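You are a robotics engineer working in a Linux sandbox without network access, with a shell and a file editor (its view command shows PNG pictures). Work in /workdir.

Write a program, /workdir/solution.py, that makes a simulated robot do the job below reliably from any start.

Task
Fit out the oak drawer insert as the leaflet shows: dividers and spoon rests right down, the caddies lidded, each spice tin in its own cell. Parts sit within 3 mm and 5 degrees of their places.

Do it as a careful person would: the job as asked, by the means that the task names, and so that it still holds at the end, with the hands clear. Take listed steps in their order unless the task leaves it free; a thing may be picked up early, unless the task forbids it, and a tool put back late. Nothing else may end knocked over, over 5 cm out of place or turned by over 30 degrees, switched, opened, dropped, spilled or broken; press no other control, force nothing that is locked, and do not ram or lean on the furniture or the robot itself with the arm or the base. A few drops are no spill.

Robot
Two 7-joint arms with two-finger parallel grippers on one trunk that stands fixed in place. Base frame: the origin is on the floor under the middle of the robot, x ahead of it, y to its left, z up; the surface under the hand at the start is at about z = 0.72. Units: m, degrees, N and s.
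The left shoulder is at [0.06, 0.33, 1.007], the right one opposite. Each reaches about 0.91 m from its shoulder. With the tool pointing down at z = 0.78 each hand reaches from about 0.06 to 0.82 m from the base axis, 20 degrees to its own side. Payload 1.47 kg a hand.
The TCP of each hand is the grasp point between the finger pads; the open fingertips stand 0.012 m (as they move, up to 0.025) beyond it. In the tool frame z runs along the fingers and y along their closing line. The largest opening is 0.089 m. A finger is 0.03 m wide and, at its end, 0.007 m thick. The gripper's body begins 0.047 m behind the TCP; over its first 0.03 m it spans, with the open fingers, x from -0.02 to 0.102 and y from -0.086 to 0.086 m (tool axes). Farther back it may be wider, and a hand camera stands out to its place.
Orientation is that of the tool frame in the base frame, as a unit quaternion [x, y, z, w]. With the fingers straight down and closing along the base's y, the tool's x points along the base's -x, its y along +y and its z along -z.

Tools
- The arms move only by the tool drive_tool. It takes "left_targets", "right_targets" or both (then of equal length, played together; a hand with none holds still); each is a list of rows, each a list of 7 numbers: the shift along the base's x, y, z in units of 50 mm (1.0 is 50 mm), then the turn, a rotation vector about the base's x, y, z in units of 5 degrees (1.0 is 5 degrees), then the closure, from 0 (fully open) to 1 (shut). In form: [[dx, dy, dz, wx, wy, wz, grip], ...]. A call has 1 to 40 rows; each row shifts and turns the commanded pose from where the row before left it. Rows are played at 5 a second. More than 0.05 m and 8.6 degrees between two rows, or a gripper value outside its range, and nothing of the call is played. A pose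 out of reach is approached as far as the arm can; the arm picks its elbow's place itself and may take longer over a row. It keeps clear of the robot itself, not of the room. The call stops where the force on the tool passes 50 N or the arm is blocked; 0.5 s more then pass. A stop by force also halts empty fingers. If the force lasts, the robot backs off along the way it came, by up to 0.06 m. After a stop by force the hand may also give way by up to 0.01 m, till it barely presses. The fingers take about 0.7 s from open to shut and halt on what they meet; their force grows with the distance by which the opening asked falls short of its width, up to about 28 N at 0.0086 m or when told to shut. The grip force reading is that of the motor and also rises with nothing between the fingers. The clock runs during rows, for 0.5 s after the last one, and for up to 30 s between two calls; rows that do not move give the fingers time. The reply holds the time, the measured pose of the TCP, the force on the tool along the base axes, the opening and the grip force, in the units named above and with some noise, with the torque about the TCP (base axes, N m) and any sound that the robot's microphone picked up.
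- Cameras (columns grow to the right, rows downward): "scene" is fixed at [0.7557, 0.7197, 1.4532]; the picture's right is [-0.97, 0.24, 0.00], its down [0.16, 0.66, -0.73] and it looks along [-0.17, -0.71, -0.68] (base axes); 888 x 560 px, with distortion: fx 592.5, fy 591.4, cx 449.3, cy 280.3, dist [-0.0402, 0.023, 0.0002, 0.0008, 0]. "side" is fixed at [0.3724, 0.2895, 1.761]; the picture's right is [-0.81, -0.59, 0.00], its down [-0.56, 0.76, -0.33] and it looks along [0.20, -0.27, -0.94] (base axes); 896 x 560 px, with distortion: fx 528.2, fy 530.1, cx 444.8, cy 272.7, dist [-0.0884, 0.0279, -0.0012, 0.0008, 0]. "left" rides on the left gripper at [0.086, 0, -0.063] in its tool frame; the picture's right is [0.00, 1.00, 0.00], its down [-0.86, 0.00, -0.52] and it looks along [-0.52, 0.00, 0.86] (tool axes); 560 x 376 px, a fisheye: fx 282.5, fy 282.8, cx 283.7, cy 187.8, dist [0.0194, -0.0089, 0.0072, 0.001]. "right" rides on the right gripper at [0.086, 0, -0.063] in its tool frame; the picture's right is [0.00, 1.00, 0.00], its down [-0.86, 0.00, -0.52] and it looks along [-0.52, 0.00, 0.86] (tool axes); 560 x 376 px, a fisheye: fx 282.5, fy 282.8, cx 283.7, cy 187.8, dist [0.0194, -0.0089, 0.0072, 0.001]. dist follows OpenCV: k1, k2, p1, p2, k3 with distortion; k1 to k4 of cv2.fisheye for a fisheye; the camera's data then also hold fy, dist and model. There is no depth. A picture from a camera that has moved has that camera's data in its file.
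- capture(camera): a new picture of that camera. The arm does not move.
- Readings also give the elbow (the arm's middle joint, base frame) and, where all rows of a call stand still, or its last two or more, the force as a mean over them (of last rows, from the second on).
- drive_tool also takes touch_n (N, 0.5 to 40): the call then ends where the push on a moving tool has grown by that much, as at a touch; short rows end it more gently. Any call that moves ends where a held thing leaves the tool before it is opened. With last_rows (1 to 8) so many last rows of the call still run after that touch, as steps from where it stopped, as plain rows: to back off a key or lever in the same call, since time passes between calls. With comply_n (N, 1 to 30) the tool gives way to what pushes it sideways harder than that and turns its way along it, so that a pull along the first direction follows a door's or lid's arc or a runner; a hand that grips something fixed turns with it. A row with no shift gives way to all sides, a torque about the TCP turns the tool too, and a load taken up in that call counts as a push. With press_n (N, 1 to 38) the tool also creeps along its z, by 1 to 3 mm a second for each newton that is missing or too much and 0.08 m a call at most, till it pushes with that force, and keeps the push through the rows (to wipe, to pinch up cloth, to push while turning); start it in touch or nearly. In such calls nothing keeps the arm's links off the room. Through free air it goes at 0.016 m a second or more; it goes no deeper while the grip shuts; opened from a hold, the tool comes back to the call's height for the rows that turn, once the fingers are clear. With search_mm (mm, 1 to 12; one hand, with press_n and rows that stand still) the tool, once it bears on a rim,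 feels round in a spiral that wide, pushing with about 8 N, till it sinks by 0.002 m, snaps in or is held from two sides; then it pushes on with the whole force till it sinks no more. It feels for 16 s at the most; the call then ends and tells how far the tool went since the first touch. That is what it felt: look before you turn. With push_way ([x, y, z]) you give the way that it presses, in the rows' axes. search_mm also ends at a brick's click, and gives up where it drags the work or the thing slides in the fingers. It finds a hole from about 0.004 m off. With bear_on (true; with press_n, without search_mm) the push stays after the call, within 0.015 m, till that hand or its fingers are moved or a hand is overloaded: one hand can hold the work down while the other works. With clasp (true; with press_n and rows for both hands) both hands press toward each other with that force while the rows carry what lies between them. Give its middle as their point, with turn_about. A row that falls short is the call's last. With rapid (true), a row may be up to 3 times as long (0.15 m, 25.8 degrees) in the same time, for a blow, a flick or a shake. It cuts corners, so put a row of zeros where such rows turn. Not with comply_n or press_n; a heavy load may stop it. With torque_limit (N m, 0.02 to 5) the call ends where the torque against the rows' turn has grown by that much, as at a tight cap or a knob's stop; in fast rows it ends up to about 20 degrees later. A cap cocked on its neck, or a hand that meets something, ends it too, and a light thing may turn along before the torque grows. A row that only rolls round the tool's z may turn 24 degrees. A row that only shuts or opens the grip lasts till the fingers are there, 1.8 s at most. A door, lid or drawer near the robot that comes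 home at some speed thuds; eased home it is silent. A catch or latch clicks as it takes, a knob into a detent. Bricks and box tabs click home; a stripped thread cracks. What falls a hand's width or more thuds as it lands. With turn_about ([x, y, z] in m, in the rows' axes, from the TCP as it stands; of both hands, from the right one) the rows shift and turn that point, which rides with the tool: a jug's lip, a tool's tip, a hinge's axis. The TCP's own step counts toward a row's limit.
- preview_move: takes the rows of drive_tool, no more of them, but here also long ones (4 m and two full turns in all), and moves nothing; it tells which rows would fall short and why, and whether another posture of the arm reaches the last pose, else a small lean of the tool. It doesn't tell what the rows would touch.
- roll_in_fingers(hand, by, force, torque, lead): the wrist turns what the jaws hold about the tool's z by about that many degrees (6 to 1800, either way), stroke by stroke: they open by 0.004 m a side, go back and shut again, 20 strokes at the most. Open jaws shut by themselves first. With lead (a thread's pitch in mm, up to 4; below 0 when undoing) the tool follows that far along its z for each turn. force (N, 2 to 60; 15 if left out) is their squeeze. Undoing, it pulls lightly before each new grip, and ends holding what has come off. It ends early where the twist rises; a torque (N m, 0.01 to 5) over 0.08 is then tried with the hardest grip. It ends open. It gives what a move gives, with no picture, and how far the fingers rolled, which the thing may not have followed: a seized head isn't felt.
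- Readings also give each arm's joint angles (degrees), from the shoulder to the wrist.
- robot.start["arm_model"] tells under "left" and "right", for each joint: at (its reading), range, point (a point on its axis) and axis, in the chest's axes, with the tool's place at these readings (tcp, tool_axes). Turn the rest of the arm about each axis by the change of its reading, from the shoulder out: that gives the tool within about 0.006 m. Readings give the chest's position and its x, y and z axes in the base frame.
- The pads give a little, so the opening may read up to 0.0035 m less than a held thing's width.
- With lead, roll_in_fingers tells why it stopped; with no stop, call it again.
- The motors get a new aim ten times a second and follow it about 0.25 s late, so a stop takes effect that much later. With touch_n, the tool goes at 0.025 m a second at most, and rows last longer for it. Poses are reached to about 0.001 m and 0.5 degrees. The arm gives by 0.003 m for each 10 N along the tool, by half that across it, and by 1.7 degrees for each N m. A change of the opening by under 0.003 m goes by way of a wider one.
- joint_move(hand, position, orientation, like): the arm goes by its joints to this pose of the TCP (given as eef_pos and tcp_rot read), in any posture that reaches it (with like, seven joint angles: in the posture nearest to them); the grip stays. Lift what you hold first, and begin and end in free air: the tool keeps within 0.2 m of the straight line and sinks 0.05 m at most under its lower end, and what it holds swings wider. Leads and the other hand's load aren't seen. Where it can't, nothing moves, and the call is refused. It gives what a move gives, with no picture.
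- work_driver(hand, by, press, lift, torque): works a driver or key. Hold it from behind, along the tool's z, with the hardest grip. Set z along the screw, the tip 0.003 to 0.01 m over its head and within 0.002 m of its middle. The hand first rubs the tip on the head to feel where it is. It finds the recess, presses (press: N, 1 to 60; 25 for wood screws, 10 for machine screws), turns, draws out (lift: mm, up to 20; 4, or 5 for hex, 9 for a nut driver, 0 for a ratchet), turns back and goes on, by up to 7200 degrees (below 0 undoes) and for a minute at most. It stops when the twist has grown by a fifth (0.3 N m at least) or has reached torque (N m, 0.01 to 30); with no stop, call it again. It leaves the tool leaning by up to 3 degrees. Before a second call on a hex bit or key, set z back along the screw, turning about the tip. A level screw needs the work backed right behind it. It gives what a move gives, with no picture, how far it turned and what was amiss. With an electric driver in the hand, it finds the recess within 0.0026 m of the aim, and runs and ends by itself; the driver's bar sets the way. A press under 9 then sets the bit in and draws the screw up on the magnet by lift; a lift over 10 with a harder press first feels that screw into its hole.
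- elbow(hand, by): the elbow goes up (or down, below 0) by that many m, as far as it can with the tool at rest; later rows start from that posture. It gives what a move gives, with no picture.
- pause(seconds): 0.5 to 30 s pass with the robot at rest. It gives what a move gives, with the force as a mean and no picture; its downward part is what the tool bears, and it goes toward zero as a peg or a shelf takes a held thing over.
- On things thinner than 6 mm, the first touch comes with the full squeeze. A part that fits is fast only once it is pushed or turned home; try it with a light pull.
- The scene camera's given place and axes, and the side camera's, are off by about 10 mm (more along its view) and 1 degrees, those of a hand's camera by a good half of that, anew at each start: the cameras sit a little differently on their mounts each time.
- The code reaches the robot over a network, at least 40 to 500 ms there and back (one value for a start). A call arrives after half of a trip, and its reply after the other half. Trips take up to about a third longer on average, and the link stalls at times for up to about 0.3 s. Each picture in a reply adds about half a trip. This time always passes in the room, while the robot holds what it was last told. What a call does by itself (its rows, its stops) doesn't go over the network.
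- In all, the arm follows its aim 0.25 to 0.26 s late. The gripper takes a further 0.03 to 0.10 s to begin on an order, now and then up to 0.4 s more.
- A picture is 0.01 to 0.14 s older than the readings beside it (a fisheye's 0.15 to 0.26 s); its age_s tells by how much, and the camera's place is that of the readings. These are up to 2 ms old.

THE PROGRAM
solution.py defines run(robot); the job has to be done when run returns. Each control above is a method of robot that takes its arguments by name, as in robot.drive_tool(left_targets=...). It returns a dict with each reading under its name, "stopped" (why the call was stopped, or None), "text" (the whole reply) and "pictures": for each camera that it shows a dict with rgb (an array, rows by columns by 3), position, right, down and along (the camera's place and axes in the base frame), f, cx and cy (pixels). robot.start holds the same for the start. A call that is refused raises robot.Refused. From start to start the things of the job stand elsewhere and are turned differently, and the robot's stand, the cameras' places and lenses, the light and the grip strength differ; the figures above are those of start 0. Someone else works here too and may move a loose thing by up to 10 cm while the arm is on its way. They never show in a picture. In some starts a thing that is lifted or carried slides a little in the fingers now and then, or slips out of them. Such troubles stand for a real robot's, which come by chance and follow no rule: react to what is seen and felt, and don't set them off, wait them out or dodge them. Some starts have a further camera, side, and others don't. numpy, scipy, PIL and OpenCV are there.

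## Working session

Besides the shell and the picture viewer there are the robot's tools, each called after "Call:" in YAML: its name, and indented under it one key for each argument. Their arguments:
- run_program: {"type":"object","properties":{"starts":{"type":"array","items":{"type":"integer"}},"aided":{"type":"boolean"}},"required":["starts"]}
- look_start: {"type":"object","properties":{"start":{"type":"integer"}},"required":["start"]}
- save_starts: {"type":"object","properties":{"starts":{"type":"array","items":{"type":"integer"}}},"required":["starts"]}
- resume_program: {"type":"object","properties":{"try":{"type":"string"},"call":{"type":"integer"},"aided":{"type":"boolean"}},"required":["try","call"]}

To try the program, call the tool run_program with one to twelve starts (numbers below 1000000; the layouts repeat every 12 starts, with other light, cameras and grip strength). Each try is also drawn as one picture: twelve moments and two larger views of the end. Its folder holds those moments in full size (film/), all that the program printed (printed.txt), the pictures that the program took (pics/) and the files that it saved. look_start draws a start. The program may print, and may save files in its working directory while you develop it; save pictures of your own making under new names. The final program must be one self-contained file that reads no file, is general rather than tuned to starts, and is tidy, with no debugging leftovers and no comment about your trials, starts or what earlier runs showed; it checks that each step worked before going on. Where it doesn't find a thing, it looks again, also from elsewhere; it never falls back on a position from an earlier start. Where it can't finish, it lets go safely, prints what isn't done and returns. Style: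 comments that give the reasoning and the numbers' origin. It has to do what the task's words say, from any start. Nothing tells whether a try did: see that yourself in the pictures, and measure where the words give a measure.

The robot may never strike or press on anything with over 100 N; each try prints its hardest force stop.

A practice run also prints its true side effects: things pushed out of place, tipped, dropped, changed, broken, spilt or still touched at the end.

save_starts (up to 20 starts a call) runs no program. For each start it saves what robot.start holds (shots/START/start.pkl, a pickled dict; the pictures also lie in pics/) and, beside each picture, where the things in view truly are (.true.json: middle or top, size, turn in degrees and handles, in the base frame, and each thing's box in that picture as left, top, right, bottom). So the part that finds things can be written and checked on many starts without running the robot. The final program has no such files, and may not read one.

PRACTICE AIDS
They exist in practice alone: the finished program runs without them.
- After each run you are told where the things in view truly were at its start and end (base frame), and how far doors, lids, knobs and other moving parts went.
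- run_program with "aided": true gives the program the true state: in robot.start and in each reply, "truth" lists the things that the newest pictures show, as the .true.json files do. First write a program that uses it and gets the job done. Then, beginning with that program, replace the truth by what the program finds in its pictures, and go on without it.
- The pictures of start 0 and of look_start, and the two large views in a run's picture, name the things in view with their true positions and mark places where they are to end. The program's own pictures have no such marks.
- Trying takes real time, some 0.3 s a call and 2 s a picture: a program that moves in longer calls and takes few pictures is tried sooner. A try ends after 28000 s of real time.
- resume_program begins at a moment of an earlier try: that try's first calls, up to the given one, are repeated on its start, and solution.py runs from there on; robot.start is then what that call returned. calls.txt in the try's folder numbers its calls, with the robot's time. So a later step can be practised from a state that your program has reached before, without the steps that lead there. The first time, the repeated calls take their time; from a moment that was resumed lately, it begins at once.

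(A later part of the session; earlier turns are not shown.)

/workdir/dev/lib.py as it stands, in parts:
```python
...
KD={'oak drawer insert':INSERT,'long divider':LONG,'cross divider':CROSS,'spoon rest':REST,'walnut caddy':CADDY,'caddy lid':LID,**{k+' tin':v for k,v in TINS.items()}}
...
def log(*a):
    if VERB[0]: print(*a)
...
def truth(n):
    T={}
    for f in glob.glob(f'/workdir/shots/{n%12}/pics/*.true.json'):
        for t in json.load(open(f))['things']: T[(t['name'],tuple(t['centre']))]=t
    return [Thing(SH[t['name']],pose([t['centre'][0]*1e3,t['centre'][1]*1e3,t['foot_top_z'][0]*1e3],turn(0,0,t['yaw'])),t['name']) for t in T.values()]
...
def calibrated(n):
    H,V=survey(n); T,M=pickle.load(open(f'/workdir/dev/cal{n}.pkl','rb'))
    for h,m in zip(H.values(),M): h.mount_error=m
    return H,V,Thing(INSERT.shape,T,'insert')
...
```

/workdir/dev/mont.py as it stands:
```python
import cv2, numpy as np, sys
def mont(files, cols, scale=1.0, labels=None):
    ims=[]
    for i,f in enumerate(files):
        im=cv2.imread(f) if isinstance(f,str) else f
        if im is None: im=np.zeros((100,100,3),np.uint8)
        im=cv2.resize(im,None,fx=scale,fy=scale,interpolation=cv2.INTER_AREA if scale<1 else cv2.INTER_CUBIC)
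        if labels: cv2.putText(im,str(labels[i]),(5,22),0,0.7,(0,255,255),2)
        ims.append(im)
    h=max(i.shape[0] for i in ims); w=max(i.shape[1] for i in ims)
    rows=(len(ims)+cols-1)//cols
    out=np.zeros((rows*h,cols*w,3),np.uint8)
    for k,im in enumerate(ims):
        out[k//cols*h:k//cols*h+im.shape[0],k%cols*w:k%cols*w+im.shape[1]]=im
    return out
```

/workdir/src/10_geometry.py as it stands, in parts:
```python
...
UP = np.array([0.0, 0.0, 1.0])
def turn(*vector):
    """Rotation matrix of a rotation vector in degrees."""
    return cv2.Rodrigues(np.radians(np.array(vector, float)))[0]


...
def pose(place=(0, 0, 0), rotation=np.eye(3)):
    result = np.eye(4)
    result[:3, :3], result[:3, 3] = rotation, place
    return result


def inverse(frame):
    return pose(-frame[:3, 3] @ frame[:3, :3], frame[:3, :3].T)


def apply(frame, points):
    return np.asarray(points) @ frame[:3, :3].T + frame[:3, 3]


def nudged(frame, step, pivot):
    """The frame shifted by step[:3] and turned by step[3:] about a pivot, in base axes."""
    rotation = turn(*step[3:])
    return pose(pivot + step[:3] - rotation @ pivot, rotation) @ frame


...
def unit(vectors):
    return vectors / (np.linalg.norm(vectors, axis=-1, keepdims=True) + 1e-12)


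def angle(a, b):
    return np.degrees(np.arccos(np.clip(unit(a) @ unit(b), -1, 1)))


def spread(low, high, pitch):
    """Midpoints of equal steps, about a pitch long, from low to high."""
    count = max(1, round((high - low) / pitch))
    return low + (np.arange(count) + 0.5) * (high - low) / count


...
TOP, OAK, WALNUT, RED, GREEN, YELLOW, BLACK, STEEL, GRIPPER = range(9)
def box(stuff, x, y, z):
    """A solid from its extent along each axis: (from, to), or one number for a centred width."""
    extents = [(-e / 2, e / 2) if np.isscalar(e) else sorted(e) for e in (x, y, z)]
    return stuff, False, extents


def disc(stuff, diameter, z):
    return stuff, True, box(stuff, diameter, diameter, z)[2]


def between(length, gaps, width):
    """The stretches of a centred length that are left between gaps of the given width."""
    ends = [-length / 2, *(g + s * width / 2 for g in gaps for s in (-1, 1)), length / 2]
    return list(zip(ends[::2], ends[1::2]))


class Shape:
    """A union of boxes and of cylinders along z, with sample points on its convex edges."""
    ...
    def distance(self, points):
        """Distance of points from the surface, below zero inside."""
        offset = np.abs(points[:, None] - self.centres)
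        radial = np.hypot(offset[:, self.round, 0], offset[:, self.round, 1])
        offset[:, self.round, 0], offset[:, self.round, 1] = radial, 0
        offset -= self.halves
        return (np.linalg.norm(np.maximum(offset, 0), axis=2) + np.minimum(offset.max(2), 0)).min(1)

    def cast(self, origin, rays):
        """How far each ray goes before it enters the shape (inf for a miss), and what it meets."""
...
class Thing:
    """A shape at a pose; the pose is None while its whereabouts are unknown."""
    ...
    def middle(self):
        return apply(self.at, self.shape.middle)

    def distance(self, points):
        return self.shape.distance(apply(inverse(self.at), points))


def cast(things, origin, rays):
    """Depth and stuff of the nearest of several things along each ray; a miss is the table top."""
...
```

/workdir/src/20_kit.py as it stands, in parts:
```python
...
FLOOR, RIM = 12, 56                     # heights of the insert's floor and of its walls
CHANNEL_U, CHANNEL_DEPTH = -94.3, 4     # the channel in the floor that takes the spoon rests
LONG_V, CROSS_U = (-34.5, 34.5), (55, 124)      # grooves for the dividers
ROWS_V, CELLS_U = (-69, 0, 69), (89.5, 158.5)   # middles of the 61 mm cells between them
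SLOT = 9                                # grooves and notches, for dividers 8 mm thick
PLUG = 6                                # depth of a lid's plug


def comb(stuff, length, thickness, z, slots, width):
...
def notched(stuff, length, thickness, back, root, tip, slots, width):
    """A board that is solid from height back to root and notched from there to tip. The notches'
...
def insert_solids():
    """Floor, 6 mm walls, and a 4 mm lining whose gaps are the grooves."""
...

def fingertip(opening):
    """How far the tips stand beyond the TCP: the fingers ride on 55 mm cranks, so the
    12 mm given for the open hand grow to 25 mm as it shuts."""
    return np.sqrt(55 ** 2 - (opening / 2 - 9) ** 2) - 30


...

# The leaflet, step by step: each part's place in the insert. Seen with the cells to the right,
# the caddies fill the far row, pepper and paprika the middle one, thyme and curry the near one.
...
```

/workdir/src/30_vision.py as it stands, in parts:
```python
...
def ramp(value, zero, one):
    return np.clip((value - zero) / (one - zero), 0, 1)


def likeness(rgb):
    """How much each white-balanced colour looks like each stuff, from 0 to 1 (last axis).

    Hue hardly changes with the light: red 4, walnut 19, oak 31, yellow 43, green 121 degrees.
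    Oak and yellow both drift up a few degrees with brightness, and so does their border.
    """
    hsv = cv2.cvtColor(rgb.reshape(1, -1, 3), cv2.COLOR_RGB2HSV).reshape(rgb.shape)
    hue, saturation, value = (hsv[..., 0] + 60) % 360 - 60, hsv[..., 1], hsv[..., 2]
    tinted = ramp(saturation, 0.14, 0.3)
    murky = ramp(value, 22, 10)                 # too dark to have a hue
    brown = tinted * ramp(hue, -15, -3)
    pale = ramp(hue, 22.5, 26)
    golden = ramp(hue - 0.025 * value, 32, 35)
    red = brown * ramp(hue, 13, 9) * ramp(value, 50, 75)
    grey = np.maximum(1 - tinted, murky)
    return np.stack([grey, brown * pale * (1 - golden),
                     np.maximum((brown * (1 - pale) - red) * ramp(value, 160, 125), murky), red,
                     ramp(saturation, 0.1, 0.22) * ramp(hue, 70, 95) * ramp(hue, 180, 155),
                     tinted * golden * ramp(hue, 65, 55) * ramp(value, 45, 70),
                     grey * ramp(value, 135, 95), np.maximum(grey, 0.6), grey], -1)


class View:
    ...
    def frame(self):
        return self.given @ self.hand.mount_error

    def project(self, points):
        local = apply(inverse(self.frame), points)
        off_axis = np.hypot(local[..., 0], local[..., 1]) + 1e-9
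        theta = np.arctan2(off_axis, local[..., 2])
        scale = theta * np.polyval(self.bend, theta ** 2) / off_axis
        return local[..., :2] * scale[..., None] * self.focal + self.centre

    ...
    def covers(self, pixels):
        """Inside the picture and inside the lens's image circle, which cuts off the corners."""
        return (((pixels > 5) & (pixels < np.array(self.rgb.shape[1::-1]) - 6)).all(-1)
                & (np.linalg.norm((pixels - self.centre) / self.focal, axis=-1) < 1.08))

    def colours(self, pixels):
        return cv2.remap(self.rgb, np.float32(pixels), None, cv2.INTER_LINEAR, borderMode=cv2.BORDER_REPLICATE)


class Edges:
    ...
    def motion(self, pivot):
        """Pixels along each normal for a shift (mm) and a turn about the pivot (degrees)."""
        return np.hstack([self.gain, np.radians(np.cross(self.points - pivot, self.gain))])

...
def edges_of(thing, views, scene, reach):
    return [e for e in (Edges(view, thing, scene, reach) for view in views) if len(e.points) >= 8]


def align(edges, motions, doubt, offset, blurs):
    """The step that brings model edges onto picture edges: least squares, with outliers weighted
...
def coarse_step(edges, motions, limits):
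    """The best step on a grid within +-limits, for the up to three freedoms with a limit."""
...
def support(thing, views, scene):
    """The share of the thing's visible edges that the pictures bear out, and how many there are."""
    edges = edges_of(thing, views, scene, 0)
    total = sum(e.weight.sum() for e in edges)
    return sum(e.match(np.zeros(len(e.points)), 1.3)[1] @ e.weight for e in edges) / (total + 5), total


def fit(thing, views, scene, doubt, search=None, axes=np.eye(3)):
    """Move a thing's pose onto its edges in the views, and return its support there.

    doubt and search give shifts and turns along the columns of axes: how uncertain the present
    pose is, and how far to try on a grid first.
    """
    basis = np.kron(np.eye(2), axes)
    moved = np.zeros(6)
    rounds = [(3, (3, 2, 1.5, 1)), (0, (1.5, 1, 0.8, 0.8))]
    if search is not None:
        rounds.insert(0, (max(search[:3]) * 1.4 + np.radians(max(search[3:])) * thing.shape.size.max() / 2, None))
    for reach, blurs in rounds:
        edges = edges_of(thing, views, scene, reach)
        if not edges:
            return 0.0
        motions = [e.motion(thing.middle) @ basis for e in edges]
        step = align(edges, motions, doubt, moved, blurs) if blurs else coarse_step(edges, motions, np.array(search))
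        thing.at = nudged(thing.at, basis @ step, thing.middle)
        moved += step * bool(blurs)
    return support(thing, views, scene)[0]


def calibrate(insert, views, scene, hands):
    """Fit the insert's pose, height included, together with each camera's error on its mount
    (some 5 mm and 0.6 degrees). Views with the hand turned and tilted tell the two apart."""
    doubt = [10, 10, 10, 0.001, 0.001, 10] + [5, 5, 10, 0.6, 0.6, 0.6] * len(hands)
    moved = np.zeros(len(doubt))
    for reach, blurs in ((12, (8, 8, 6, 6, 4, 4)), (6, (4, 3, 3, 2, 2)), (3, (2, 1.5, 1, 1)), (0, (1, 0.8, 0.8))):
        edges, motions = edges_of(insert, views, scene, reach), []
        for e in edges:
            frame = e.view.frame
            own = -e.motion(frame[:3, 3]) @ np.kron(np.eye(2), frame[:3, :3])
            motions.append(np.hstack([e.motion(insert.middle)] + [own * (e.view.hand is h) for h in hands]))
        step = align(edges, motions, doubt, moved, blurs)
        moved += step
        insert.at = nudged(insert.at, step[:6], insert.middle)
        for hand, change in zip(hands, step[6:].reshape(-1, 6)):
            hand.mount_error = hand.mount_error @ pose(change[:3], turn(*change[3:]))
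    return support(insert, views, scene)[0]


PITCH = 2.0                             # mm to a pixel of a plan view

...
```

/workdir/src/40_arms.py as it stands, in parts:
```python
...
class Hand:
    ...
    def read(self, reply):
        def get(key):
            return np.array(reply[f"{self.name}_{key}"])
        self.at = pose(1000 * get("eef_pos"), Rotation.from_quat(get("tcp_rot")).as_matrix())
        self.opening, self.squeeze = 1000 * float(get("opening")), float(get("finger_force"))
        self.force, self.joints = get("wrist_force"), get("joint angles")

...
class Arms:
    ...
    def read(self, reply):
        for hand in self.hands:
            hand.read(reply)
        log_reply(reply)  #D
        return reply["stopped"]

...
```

```bash
cd /workdir && cp -r src src_010 && python3 - <<'E'
s=open('src/20_kit.py').read()
a=s.index('def fingertip(opening)'); b=s.index('# The leaflet, step by step')
new='''def rack_solids(length, slots):
    """A rack for dividers of that length, which stand on its 5 mm plate in the slots of two bars."""
    width, end = np.ptp(slots) + 30, 0.38 * length
    return [box(OAK, 2 * end, width, (-RACK, 0))] + [box(OAK, (side * end, side * (end - 20)), y, (0, 14))
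                                                     for side in (-1, 1) for y in between(width, slots, 10.5)]


def fingertip(opening):
    """How far the tips stand beyond the TCP: the fingers ride on 55 mm cranks, so the
    12 mm given for the open hand grow to 25 mm as it shuts."""
    return np.sqrt(55 ** 2 - (opening / 2 - 9) ** 2) - 30


def finger_solids(opening, margin=0.0):
    """Both fingers in the tool frame: 30 mm wide, 7 mm thick at the end, thicker farther up."""
    tip, pad = fingertip(opening), opening / 2
    steps = ((7, -margin, 10), (13, 10 - margin, 40), (30, 40 - margin, 75))
    return [box(GRIPPER, 30 + 2 * margin, (side * pad, side * (pad + thick + margin)), (tip - a, tip - b))
            for side in (-1, 1) for thick, a, b in steps]


def skin(solid, pitch):
    """Points all over the faces of a box."""
    axes = [np.linspace(a, b, int(np.ceil((b - a) / pitch)) + 1) for a, b in solid[2]]
    points = np.array(list(itertools.product(*axes)))
    return points[((points == points.min(0)) | (points == points.max(0))).any(1)]


@functools.lru_cache(None)
def hand_shape(opening):
    """The hand in the tool frame: fingers, knuckles, body, its side box, the camera and the wrist.
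    Its points cover the surface, most closely near the tips."""
    solids = finger_solids(opening) + [
        box(GRIPPER, 40, 104 + 0.76 * opening, (fingertip(opening) - 55, -70)),
        box(GRIPPER, 76, 100, (-47, -140)), box(GRIPPER, (-55, -30), 36, (-78, -118)),
        box(GRIPPER, (70, 105), 32, (-63, -97)), box(GRIPPER, 90, 90, (-140, -290))]
    shape = Shape(solids)
    shape.points = np.vstack([skin(s, 4 + (fingertip(opening) - s[2][2][1]) / 6) for s in solids])
    return shape


def spots(x=0, y=0, z=0):
    return np.array(list(itertools.product(*map(np.atleast_1d, (x, y, z)))), float)


def both_ways(*values):
    return sorted({sign * value for value in values for sign in (-1, 1)})


Grip = collections.namedtuple("Grip", "tool width flaw")
ALONG_X, ALONG_Y, ALONG_Z = (0, 0, 90), (0, 0, 0), (90, 0, 0)       # turns of y onto a closing line


class Kind:
    """A kind of part. period: the turn about z after which it is the same again.
    pinches: where the pads may go, as (closing line, width, places of the pads' middle)."""

    def __init__(self, name, shape, stuff, period, pinches=()):
        self.name, self.shape, self.stuff, self.period, self.pinches = name, shape, stuff, period, pinches
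        self.symmetries = np.array([pose(rotation=turn(0, 0, yaw)) for yaw in range(0, 360, period)])

    def grip(self, closing, width, middle, swing):
        """Pads about a point of the part, the tool swung about the closing line. Its flaw grows as
        the contact narrows and as it moves out along the part, and is inf for a grip that won't do."""
        rotation = turn(*closing) @ turn(0, 180 + swing, 0)
        tool = pose(middle + rotation[:, 2] * (8 - fingertip(width)), rotation)     # tips 8 mm past the point
        pad = apply(tool, skin(box(GRIPPER, 30, (width / 2 - 0.8,) * 2, (-10, fingertip(width))), 1.5))
        touching = pad[self.shape.distance(pad) < 0.5] @ turn(*closing)
        contact = np.ptp(touching, axis=0)[[0, 2]].min() if len(touching) else 0
        if contact < 4.4 or self.shape.distance(apply(tool, hand_shape(width + 5).points)).min() < 1.2:
            return Grip(tool, width, np.inf)
        return Grip(tool, width, 60 / min(contact, 20) + abs(middle[0]) / 12)

    @functools.cached_property
    def grips(self):
        swings = both_ways(0, 8, 15, 22, 30, 45, 60, 75, 90, 105, 120, 135, 150, 165) + [180]
        grips = [self.grip(closing, width, middle, swing)
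                 for closing, width, middles in self.pinches for middle in middles for swing in swings]
        return [grip for grip in grips if np.isfinite(grip.flaw)]

    @functools.cached_property
    def lies(self):
        """The ways that a fallen part may lie, as rotations, those flat on a face first. They are
        22.5 degrees apart, and for a long part so close that its ends are within 8 mm of one."""
        steps = max(4, round(self.shape.size[0] / 20))
        turns = itertools.product(np.arange(16) * 22.5, np.arange(-steps, steps + 1) * 90 / steps)
        lies = []
        for roll, pitch in sorted(turns, key=lambda t: t[0] % 90 + t[1] % 90):
            lie = turn(0, pitch, 0) @ turn(roll, 0, 0)
            known = [(self.symmetries[:, :3, :3] @ other[2] @ lie[2]).max() for other in lies]
            if np.ptp(self.shape.corners @ lie[2]) < 120 and max(known, default=0) < np.cos(np.radians(60 / steps)):
                lies.append(lie)
        return lies

    def mismatch(self, at, other):
        """Distance between the middles and angle between two poses, which may differ by a symmetry."""
        change = inverse(other) @ at
        twist = np.degrees(np.arctan2(change[1, 0] - change[0, 1], change[0, 0] + change[1, 1]))
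        twist = (twist + self.period / 2) % self.period - self.period / 2 if self.period >= 90 else 0
        return np.linalg.norm(apply(change, self.shape.middle) - self.shape.middle), np.hypot(twist, angle(change[:3, 2], UP))


# A part is set into its place by its first pinch. The others are for taking it up after a fall.
FLAT = (0, 5.5, 8, 11, 14)              # pads on a lying board, with the tips clear of what it lies on
INSERT = Kind("insert", Shape(insert_solids(), 4), OAK, 360)
LONG = Kind("long divider", Shape(notched(OAK, 384, 8, 0, 22, 44, CROSS_U, SLOT), 3), OAK, 360,
            [(closing, 8, spots(both_ways(0, 35, 85), z=(14, 30))) for closing in (ALONG_Y, (0, 0, 180))]
            + [(closing, 44, spots(both_ways(0, 35, 85), both_ways(*FLAT), 22)) for closing in (ALONG_Z, (-90, 0, 0))])
CROSS = Kind("cross divider", Shape(notched(OAK, 205, 8, 44, 22, 0, LONG_V, SLOT), 2), OAK, 180,
             [(ALONG_Y, 8, spots(both_ways(0, 60, 85), z=(14, 30)))]
             + [(closing, 44, spots(both_ways(0, 60, 85), FLAT, 22)) for closing in (ALONG_Z, (-90, 0, 0))])
REST = Kind("spoon rest", Shape(notched(WALNUT, 58.8, 19.5, 0, 35, 50, (-18, 0, 18), 7.2), 2), WALNUT, 180,
            [(ALONG_Y, 19.5, spots(both_ways(0, 18), z=(14, 28, 34, 44))),
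             (ALONG_X, 58.8, spots(0, both_ways(0, 5, 10), (10, 22, 42)))]
            + [(closing, 50, spots(0, (0, 5, 10), 25)) for closing in (ALONG_Z, (-90, 0, 0))])
CADDY = Kind("caddy", Shape([box(WALNUT, 58, 58, (0, 5))]
                            + [box(WALNUT, 58, (24 * s, 29 * s), (5, 58)) for s in (-1, 1)]
                            + [box(WALNUT, (24 * s, 29 * s), 48, (5, 58)) for s in (-1, 1)], 2), WALNUT, 90,
             [(ALONG_Y, 58, np.r_[spots(z=(2, 16, 30, 42, 54, 56, 58)), spots(both_ways(14, 27), z=29)])]
             + [(closing, 58, spots((0, 14, 27), z=29)) for closing in (ALONG_Z, (-90, 0, 0))])
LID = Kind("lid", Shape([box(OAK, 47, 47, (0, PLUG)), box(OAK, 58, 58, (PLUG, 12)),
                         disc(WALNUT, 15.7, (12, 25.6))], 2), OAK, 90,
           [((0, 0, yaw), 16, spots(z=(22, 24, 26, 27.5))) for yaw in (0, 45)]
           + [(ALONG_Y, 58, spots(both_ways(0, 14, 27), z=(0, 6, 12)))])
TINS = {name: Kind(name + " tin", Shape([disc(STEEL, 52, (0, 1)), disc(STEEL, 54, (1, 48)),
                                         disc(colour, 56, (48, 61)), disc(colour, 54, (61, 62))], 2), colour, 15,
                   [(ALONG_Y, 56, spots(z=(44, 54, 57, 60.5))), (ALONG_Y, 54, spots(z=(4, 16, 28)))]
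                   + [(closing, 62, spots((0, 14, 24), z=31)) for closing in (ALONG_Z, (-90, 0, 0))])
        for name, colour in (("pepper", BLACK), ("paprika", RED), ("thyme", GREEN), ("curry", YELLOW))}

# The leaflet's steps: each part's place in the insert. Seen with the cells to the right, the
# caddies fill the far row, pepper and paprika the middle one, thyme and curry the near one.
ACROSS = turn(0, 0, 90)
LEAFLET = [[(LONG, pose((0, v, FLOOR))) for v in LONG_V],
           [(CROSS, pose((u, 0, FLOOR), ACROSS)) for u in CROSS_U[::-1]],
           [(REST, pose((CHANNEL_U, v, FLOOR - CHANNEL_DEPTH), ACROSS)) for v in ROWS_V[::-1]],
           [(CADDY, pose((u, ROWS_V[2], FLOOR))) for u in CELLS_U],
           [(LID, pose((u, ROWS_V[2], FLOOR + 58 - PLUG))) for u in CELLS_U],
           [(TINS[name], pose((CELLS_U[column], ROWS_V[row], FLOOR))) for name, column, row
            in (("pepper", 0, 1), ("paprika", 1, 1), ("thyme", 0, 0), ("curry", 1, 0))]]
'''
s=s[:a]+new
s=s.replace("PLUG = 6                                # depth of a lid's plug\n","PLUG = 6                                # depth of a lid's plug\nRACK = 5                                # how high the dividers stand in their racks\n")
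open('src/20_kit.py','w').write(s)

s=open('src/30_vision.py').read()
s=s.replace('''tinted * golden * ramp(hue, 65, 55) * ramp(value, 45, 70),
                     grey * ramp(value, 135, 95), np.maximum(grey, 0.6), grey], -1)''','''tinted * ramp(hue - 0.025 * value, 28, 33) * ramp(hue, 65, 55) * ramp(value, 45, 70),
                     np.maximum(grey * ramp(value, 135, 95), ramp(value, 50, 35)), np.maximum(grey, 0.6), grey], -1)''')
a=s.index('def fit(thing'); b=s.index('def calibrate')
s=s[:a]+'''def fit(thing, views, scene, doubt, search=None, axes=np.eye(3)):
    """Move a thing's pose onto its edges in the views, and return its support there.

    doubt and search give shifts and turns along the columns of axes: how uncertain the present
    pose is, and how far to try on a grid as well. Parallel edges make for false fits, so one from
    the grid has to be clearly better than the one near by.
    """
    basis, start, results = np.kron(np.eye(2), axes), thing.at, []

    def look(reach):
        edges = edges_of(thing, views, scene, reach)
        return edges, [e.motion(thing.middle) @ basis for e in edges]

    for wide in (False, True) if search else (False,):
        thing.at, moved = start, np.zeros(6)
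        if wide:
            reach = max(search[:3]) * 1.4 + np.radians(max(search[3:])) * thing.shape.size.max() / 2
            thing.at = nudged(thing.at, basis @ coarse_step(*look(reach), np.array(search)), thing.middle)
        for reach, blurs in ((3, (3, 2, 1.5, 1)), (0, (1.5, 1, 0.8, 0.8))):
            step = align(*look(reach), doubt, moved, blurs)
            thing.at, moved = nudged(thing.at, basis @ step, thing.middle), moved + step
        results.append((support(thing, views, scene)[0], thing.at))
    score, thing.at = results[-1] if results[-1][0] > results[0][0] + 0.08 else results[0]
    return score


'''+s[b:]
a=s.index('PITCH = 2.0')
s=s[:a]+'''PITCH, LAYER, BEARINGS = 2.5, 5.0, 12   # plan views: mm to a pixel, mm between them, edge directions


def plan_edges(views, grid, height, stuff, scene):
    """Edges of one stuff on a level plane, as a mean over views: those that truly lie at that
    height fall on one another, all others are smeared by parallax. Each is a vector at twice its
    normal's bearing, of length 1 where it is clear, so that crossing edges and grain cancel out."""
    points = np.dstack([grid, np.full(grid.shape[:2], height)])
    total, count = np.zeros(grid.shape, np.float32), np.full(grid.shape[:2], 0.5, np.float32)
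    for view in views:
        sight = points[::3, ::3] - view.frame[:3, 3]
        clear = (-unit(sight)[..., 2] > 0.55) & view.covers(view.project(points[::3, ::3]))
        depth, _ = cast([view.fingers] + scene, view.frame[:3, 3], unit(sight[clear]))
        clear[clear] = depth > np.linalg.norm(sight[clear], axis=1) + 3
        if not clear.any():
            continue
        window = ndimage.find_objects(clear.astype(int))[0]
        patch = tuple(slice(3 * s.start, 3 * s.stop) for s in window)
        rgb = view.colours(view.project(points[patch]))
        clear = np.kron(clear[window], np.ones((3, 3), np.float32))[:len(rgb), :rgb.shape[1]]
        near_stuff = cv2.dilate(cv2.blur(likeness(rgb)[..., stuff], (2, 2)), np.ones((3, 3)))
        dx, dy = (cv2.Sobel(rgb, cv2.CV_32F, *order, scale=1 / 8) for order in ((1, 0), (0, 1)))
        xx, yy, xy = (dx * dx).sum(2), (dy * dy).sum(2), (dx * dy).sum(2)
        grain = 3 + 0.05 * np.linalg.norm(rgb, axis=2)
        total[patch] += np.dstack([xx - yy, 2 * xy]) * (near_stuff * clear / (xx + yy + grain ** 2))[..., None]
        count[patch] += clear
    return cv2.GaussianBlur(total / count[..., None], (0, 0), 0.7)


def edges_from_above(kind, lie):
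    """A pose with the part turned by lie, centred, and its lowest point at 0; and up to 70 points of
    the edges in its main stuff that show from above and run about level, with their bearings."""
    shape = kind.shape
    at = pose([*-(lie @ shape.middle)[:2], -(shape.points @ lie[2]).min()], lie)
    points, tangents, rising = apply(at, shape.points), shape.tangents @ lie.T, shape.normals @ lie[2]
    sky = 1e5 * UP
    depth, _ = cast([Thing(shape, at)], sky, unit(points - sky))
    shown = (np.where(shape.smooth, rising.prod(1) < 1e-9, rising.max(1) > 0.1) & (shape.edge_stuff == kind.stuff)
             & (np.abs(tangents[:, 2]) < 0.75) & (depth > np.linalg.norm(points - sky, axis=1) - 5))
    some = np.random.default_rng(0).permutation(np.flatnonzero(shown))[:70]
    return at, points[some], np.degrees(np.arctan2(tangents[some, 1], tangents[some, 0]))


def proposals(kind, lies, level, rises, views, area, scene):
    """Likely poses of a part, best first. Each lie is tried at every yaw, at every place in the
    area, and on a level as well as up to rises layers above it."""
    outlines = [o for o in (edges_from_above(kind, lie) for lie in lies) if len(o[1]) >= 10]
    radius = max(np.linalg.norm(points[:, :2], axis=1).max() for _, points, _ in outlines)
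    margin = int(radius / PITCH) + 2
    columns, rows = (np.diff(area, axis=0)[0] / PITCH).astype(int)
    grid = area[0] + PITCH * np.stack(np.meshgrid(*(np.arange(-margin, n + margin) for n in (columns, rows))), -1)
    layers = {int(k) + rise for _, points, _ in outlines for k in np.rint(points[:, 2] / LAYER) for rise in range(rises + 1)}
    evidence = np.zeros((BEARINGS, max(layers) + 1, *grid.shape[:2]), np.int16)
    doubled = 2 * np.pi * np.arange(BEARINGS) / BEARINGS
    for k in layers:
        seen = plan_edges(views, grid, level + LAYER * k, kind.stuff, scene)
        evidence[:, k] = -200 * np.einsum("rcv,vb->brc", seen, [np.cos(doubled), np.sin(doubled)])
    found = []
    for at, points, bearings in outlines:
        # A step of the yaw moves the far end by 6 mm.
        for yaw in spread(0, kind.period if abs(at[2, 2]) > 0.999 else 360, min(10, 340 / radius)):
            cells = np.rint(points @ turn(0, 0, yaw).T / (PITCH, PITCH, LAYER)).astype(int) + (margin, margin, 0)
            score = np.zeros((rises + 1, rows, columns), np.int16)
            for (x, y, z), b in zip(cells, np.rint((bearings + yaw) * BEARINGS / 180).astype(int) % BEARINGS):
                score += evidence[b, z:z + rises + 1, y:y + rows, x:x + columns]
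            for _ in range(3):
                z, y, x = np.unravel_index(score.argmax(), score.shape)
                place = (*(area[0] + PITCH * np.array([x, y])), level + LAYER * z)
                found.append((score[z, y, x] / (len(cells) + 10), pose(place, turn(0, 0, yaw)) @ at))
                score[:, max(0, y - 6):y + 7, max(0, x - 6):x + 7] = -9999
    log("proposals", kind.name, len(found) // 3)  #D
    return [at for _, at in sorted(found, key=lambda proposal: -proposal[0])]
'''
open('src/30_vision.py','w').write(s)
E
cat > dev/t11.py <<'E'
from lib import *
BENCH=np.array(((240, -570), (860, 490)))
for n in map(int,sys.argv[1:]):
    H,V,ins=calibrated(n); T=truth(n); out=[]; scene=[]
    for kind in [INSERT,LONG,CROSS,REST,CADDY,LID,*TINS.values()]:
        t0=time.time()
        P=proposals(kind,[np.eye(3)],720+5*(kind in (LONG,CROSS)),0,V,BENCH,scene)
        D=[]
        for at in P:
            if len(D)<40 and not any((lambda m:m[0]<12 and m[1]<20)(kind.mismatch(at,o)) for o in D): D.append(at)
        mine=[t for t in T if t.shape is kind.shape]
        r=[next((i for i,at in enumerate(D) if (lambda m:m[0]<7 and m[1]<10)(kind.mismatch(at,t.at))),None) for t in mine]
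        out.append('%s%s %.0fs'%(kind.name[:4],r,time.time()-t0)); scene+=mine
    print(n,*out,flush=True)
E
cd dev && python3 - <<'E'
from lib import *
for k in list(KD.values())[1:7]:
    t0=time.time(); print(k.name,len(k.grips),'grips',len(k.lies),'lies',sum(np.abs(l[2]).max()>0.9999 for l in k.lies),'%.1fs'%(time.time()-t0))
print(len(hand_shape(60).points))
E
(python3 t11.py 0 1 2 3 4 5 > /tmp/a & python3 t11.py 6 7 8 9 10 11 > /tmp/b; wait; cat /tmp/a /tmp/b)
```

```text
long divider 1684 grips 92 lies 4 3.3s
cross divider 1222 grips 47 lies 3 1.7s
spoon rest 862 grips 50 lies 4 1.2s
caddy 363 grips 26 lies 3 0.4s
lid 421 grips 26 lies 3 0.4s
pepper tin 306 grips 9 lies 3 0.3s
1182
0 inse[0] 1s long[0, 1] 1s cros[None, 0] 0s spoo[4, None, 0] 1s cadd[1, 0] 0s lid[1, 0] 0s pepp[0] 0s papr[0] 0s thym[0] 0s curr[0] 0s
1 inse[0] 1s long[0, 1] 1s cros[8, 0] 0s spoo[5, 2, 0] 1s cadd[0, 1] 0s lid[0, 1] 0s pepp[0] 0s papr[0] 0s thym[0] 0s curr[0] 0s
2 inse[0] 1s long[0, 1] 1s cros[2, 0] 0s spoo[6, 4, 0] 1s cadd[0, 1] 0s lid[0, 1] 0s pepp[0] 0s papr[0] 0s thym[0] 0s curr[0] 0s
3 inse[0] 1s long[0, 1] 1s cros[0, 1] 0s spoo[1, 2, 0] 1s cadd[1, 0] 0s lid[0, 1] 0s pepp[0] 0s papr[0] 0s thym[0] 0s curr[0] 0s
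4 inse[0] 1s long[0, 1] 1s cros[0, 1] 0s spoo[1, 2, 0] 1s cadd[0, 1] 0s lid[1, 0] 0s pepp[0] 0s papr[0] 0s thym[0] 0s curr[0] 0s
5 inse[0] 1s long[0, 1] 1s cros[7, 0] 0s spoo[1, 0, 2] 1s cadd[0, 1] 0s lid[0, 1] 0s pepp[0] 0s papr[0] 0s thym[0] 0s curr[0] 0s
6 inse[0] 1s long[0, 1] 1s cros[3, 0] 0s spoo[1, None, 0] 1s cadd[0, 1] 0s lid[1, 0] 0s pepp[0] 0s papr[0] 0s thym[0] 0s curr[0] 0s
7 inse[0] 1s long[0, 1] 1s cros[0, 2] 0s spoo[1, 2, 0] 1s cadd[0, 1] 0s lid[0, 1] 0s pepp[0] 0s papr[0] 0s thym[0] 0s curr[0] 0s
8 inse[0] 1s long[0, 1] 1s cros[0, 1] 0s spoo[2, 0, 1] 1s cadd[0, 1] 0s lid[1, 0] 0s pepp[0] 0s papr[0] 0s thym[0] 0s curr[0] 0s
9 inse[0] 1s long[0, 1] 1s cros[None, 0] 0s spoo[1, 0, 2] 0s cadd[1, 0] 0s lid[1, 0] 0s pepp[0] 0s papr[0] 0s thym[0] 0s curr[0] 0s
10 inse[0] 1s long[0, 1] 1s cros[1, 0] 0s spoo[3, None, 1] 0s cadd[1, 0] 0s lid[1, 0] 0s pepp[0] 0s papr[0] 0s thym[0] 0s curr[0] 0s
11 inse[0] 1s long[0, 1] 1s cros[2, 0] 0s spoo[2, 1, 0] 1s cadd[0, 1] 0s lid[1, 0] 0s pepp[0] 0s papr[0] 0s thym[0] 0s curr[0] 0s
```

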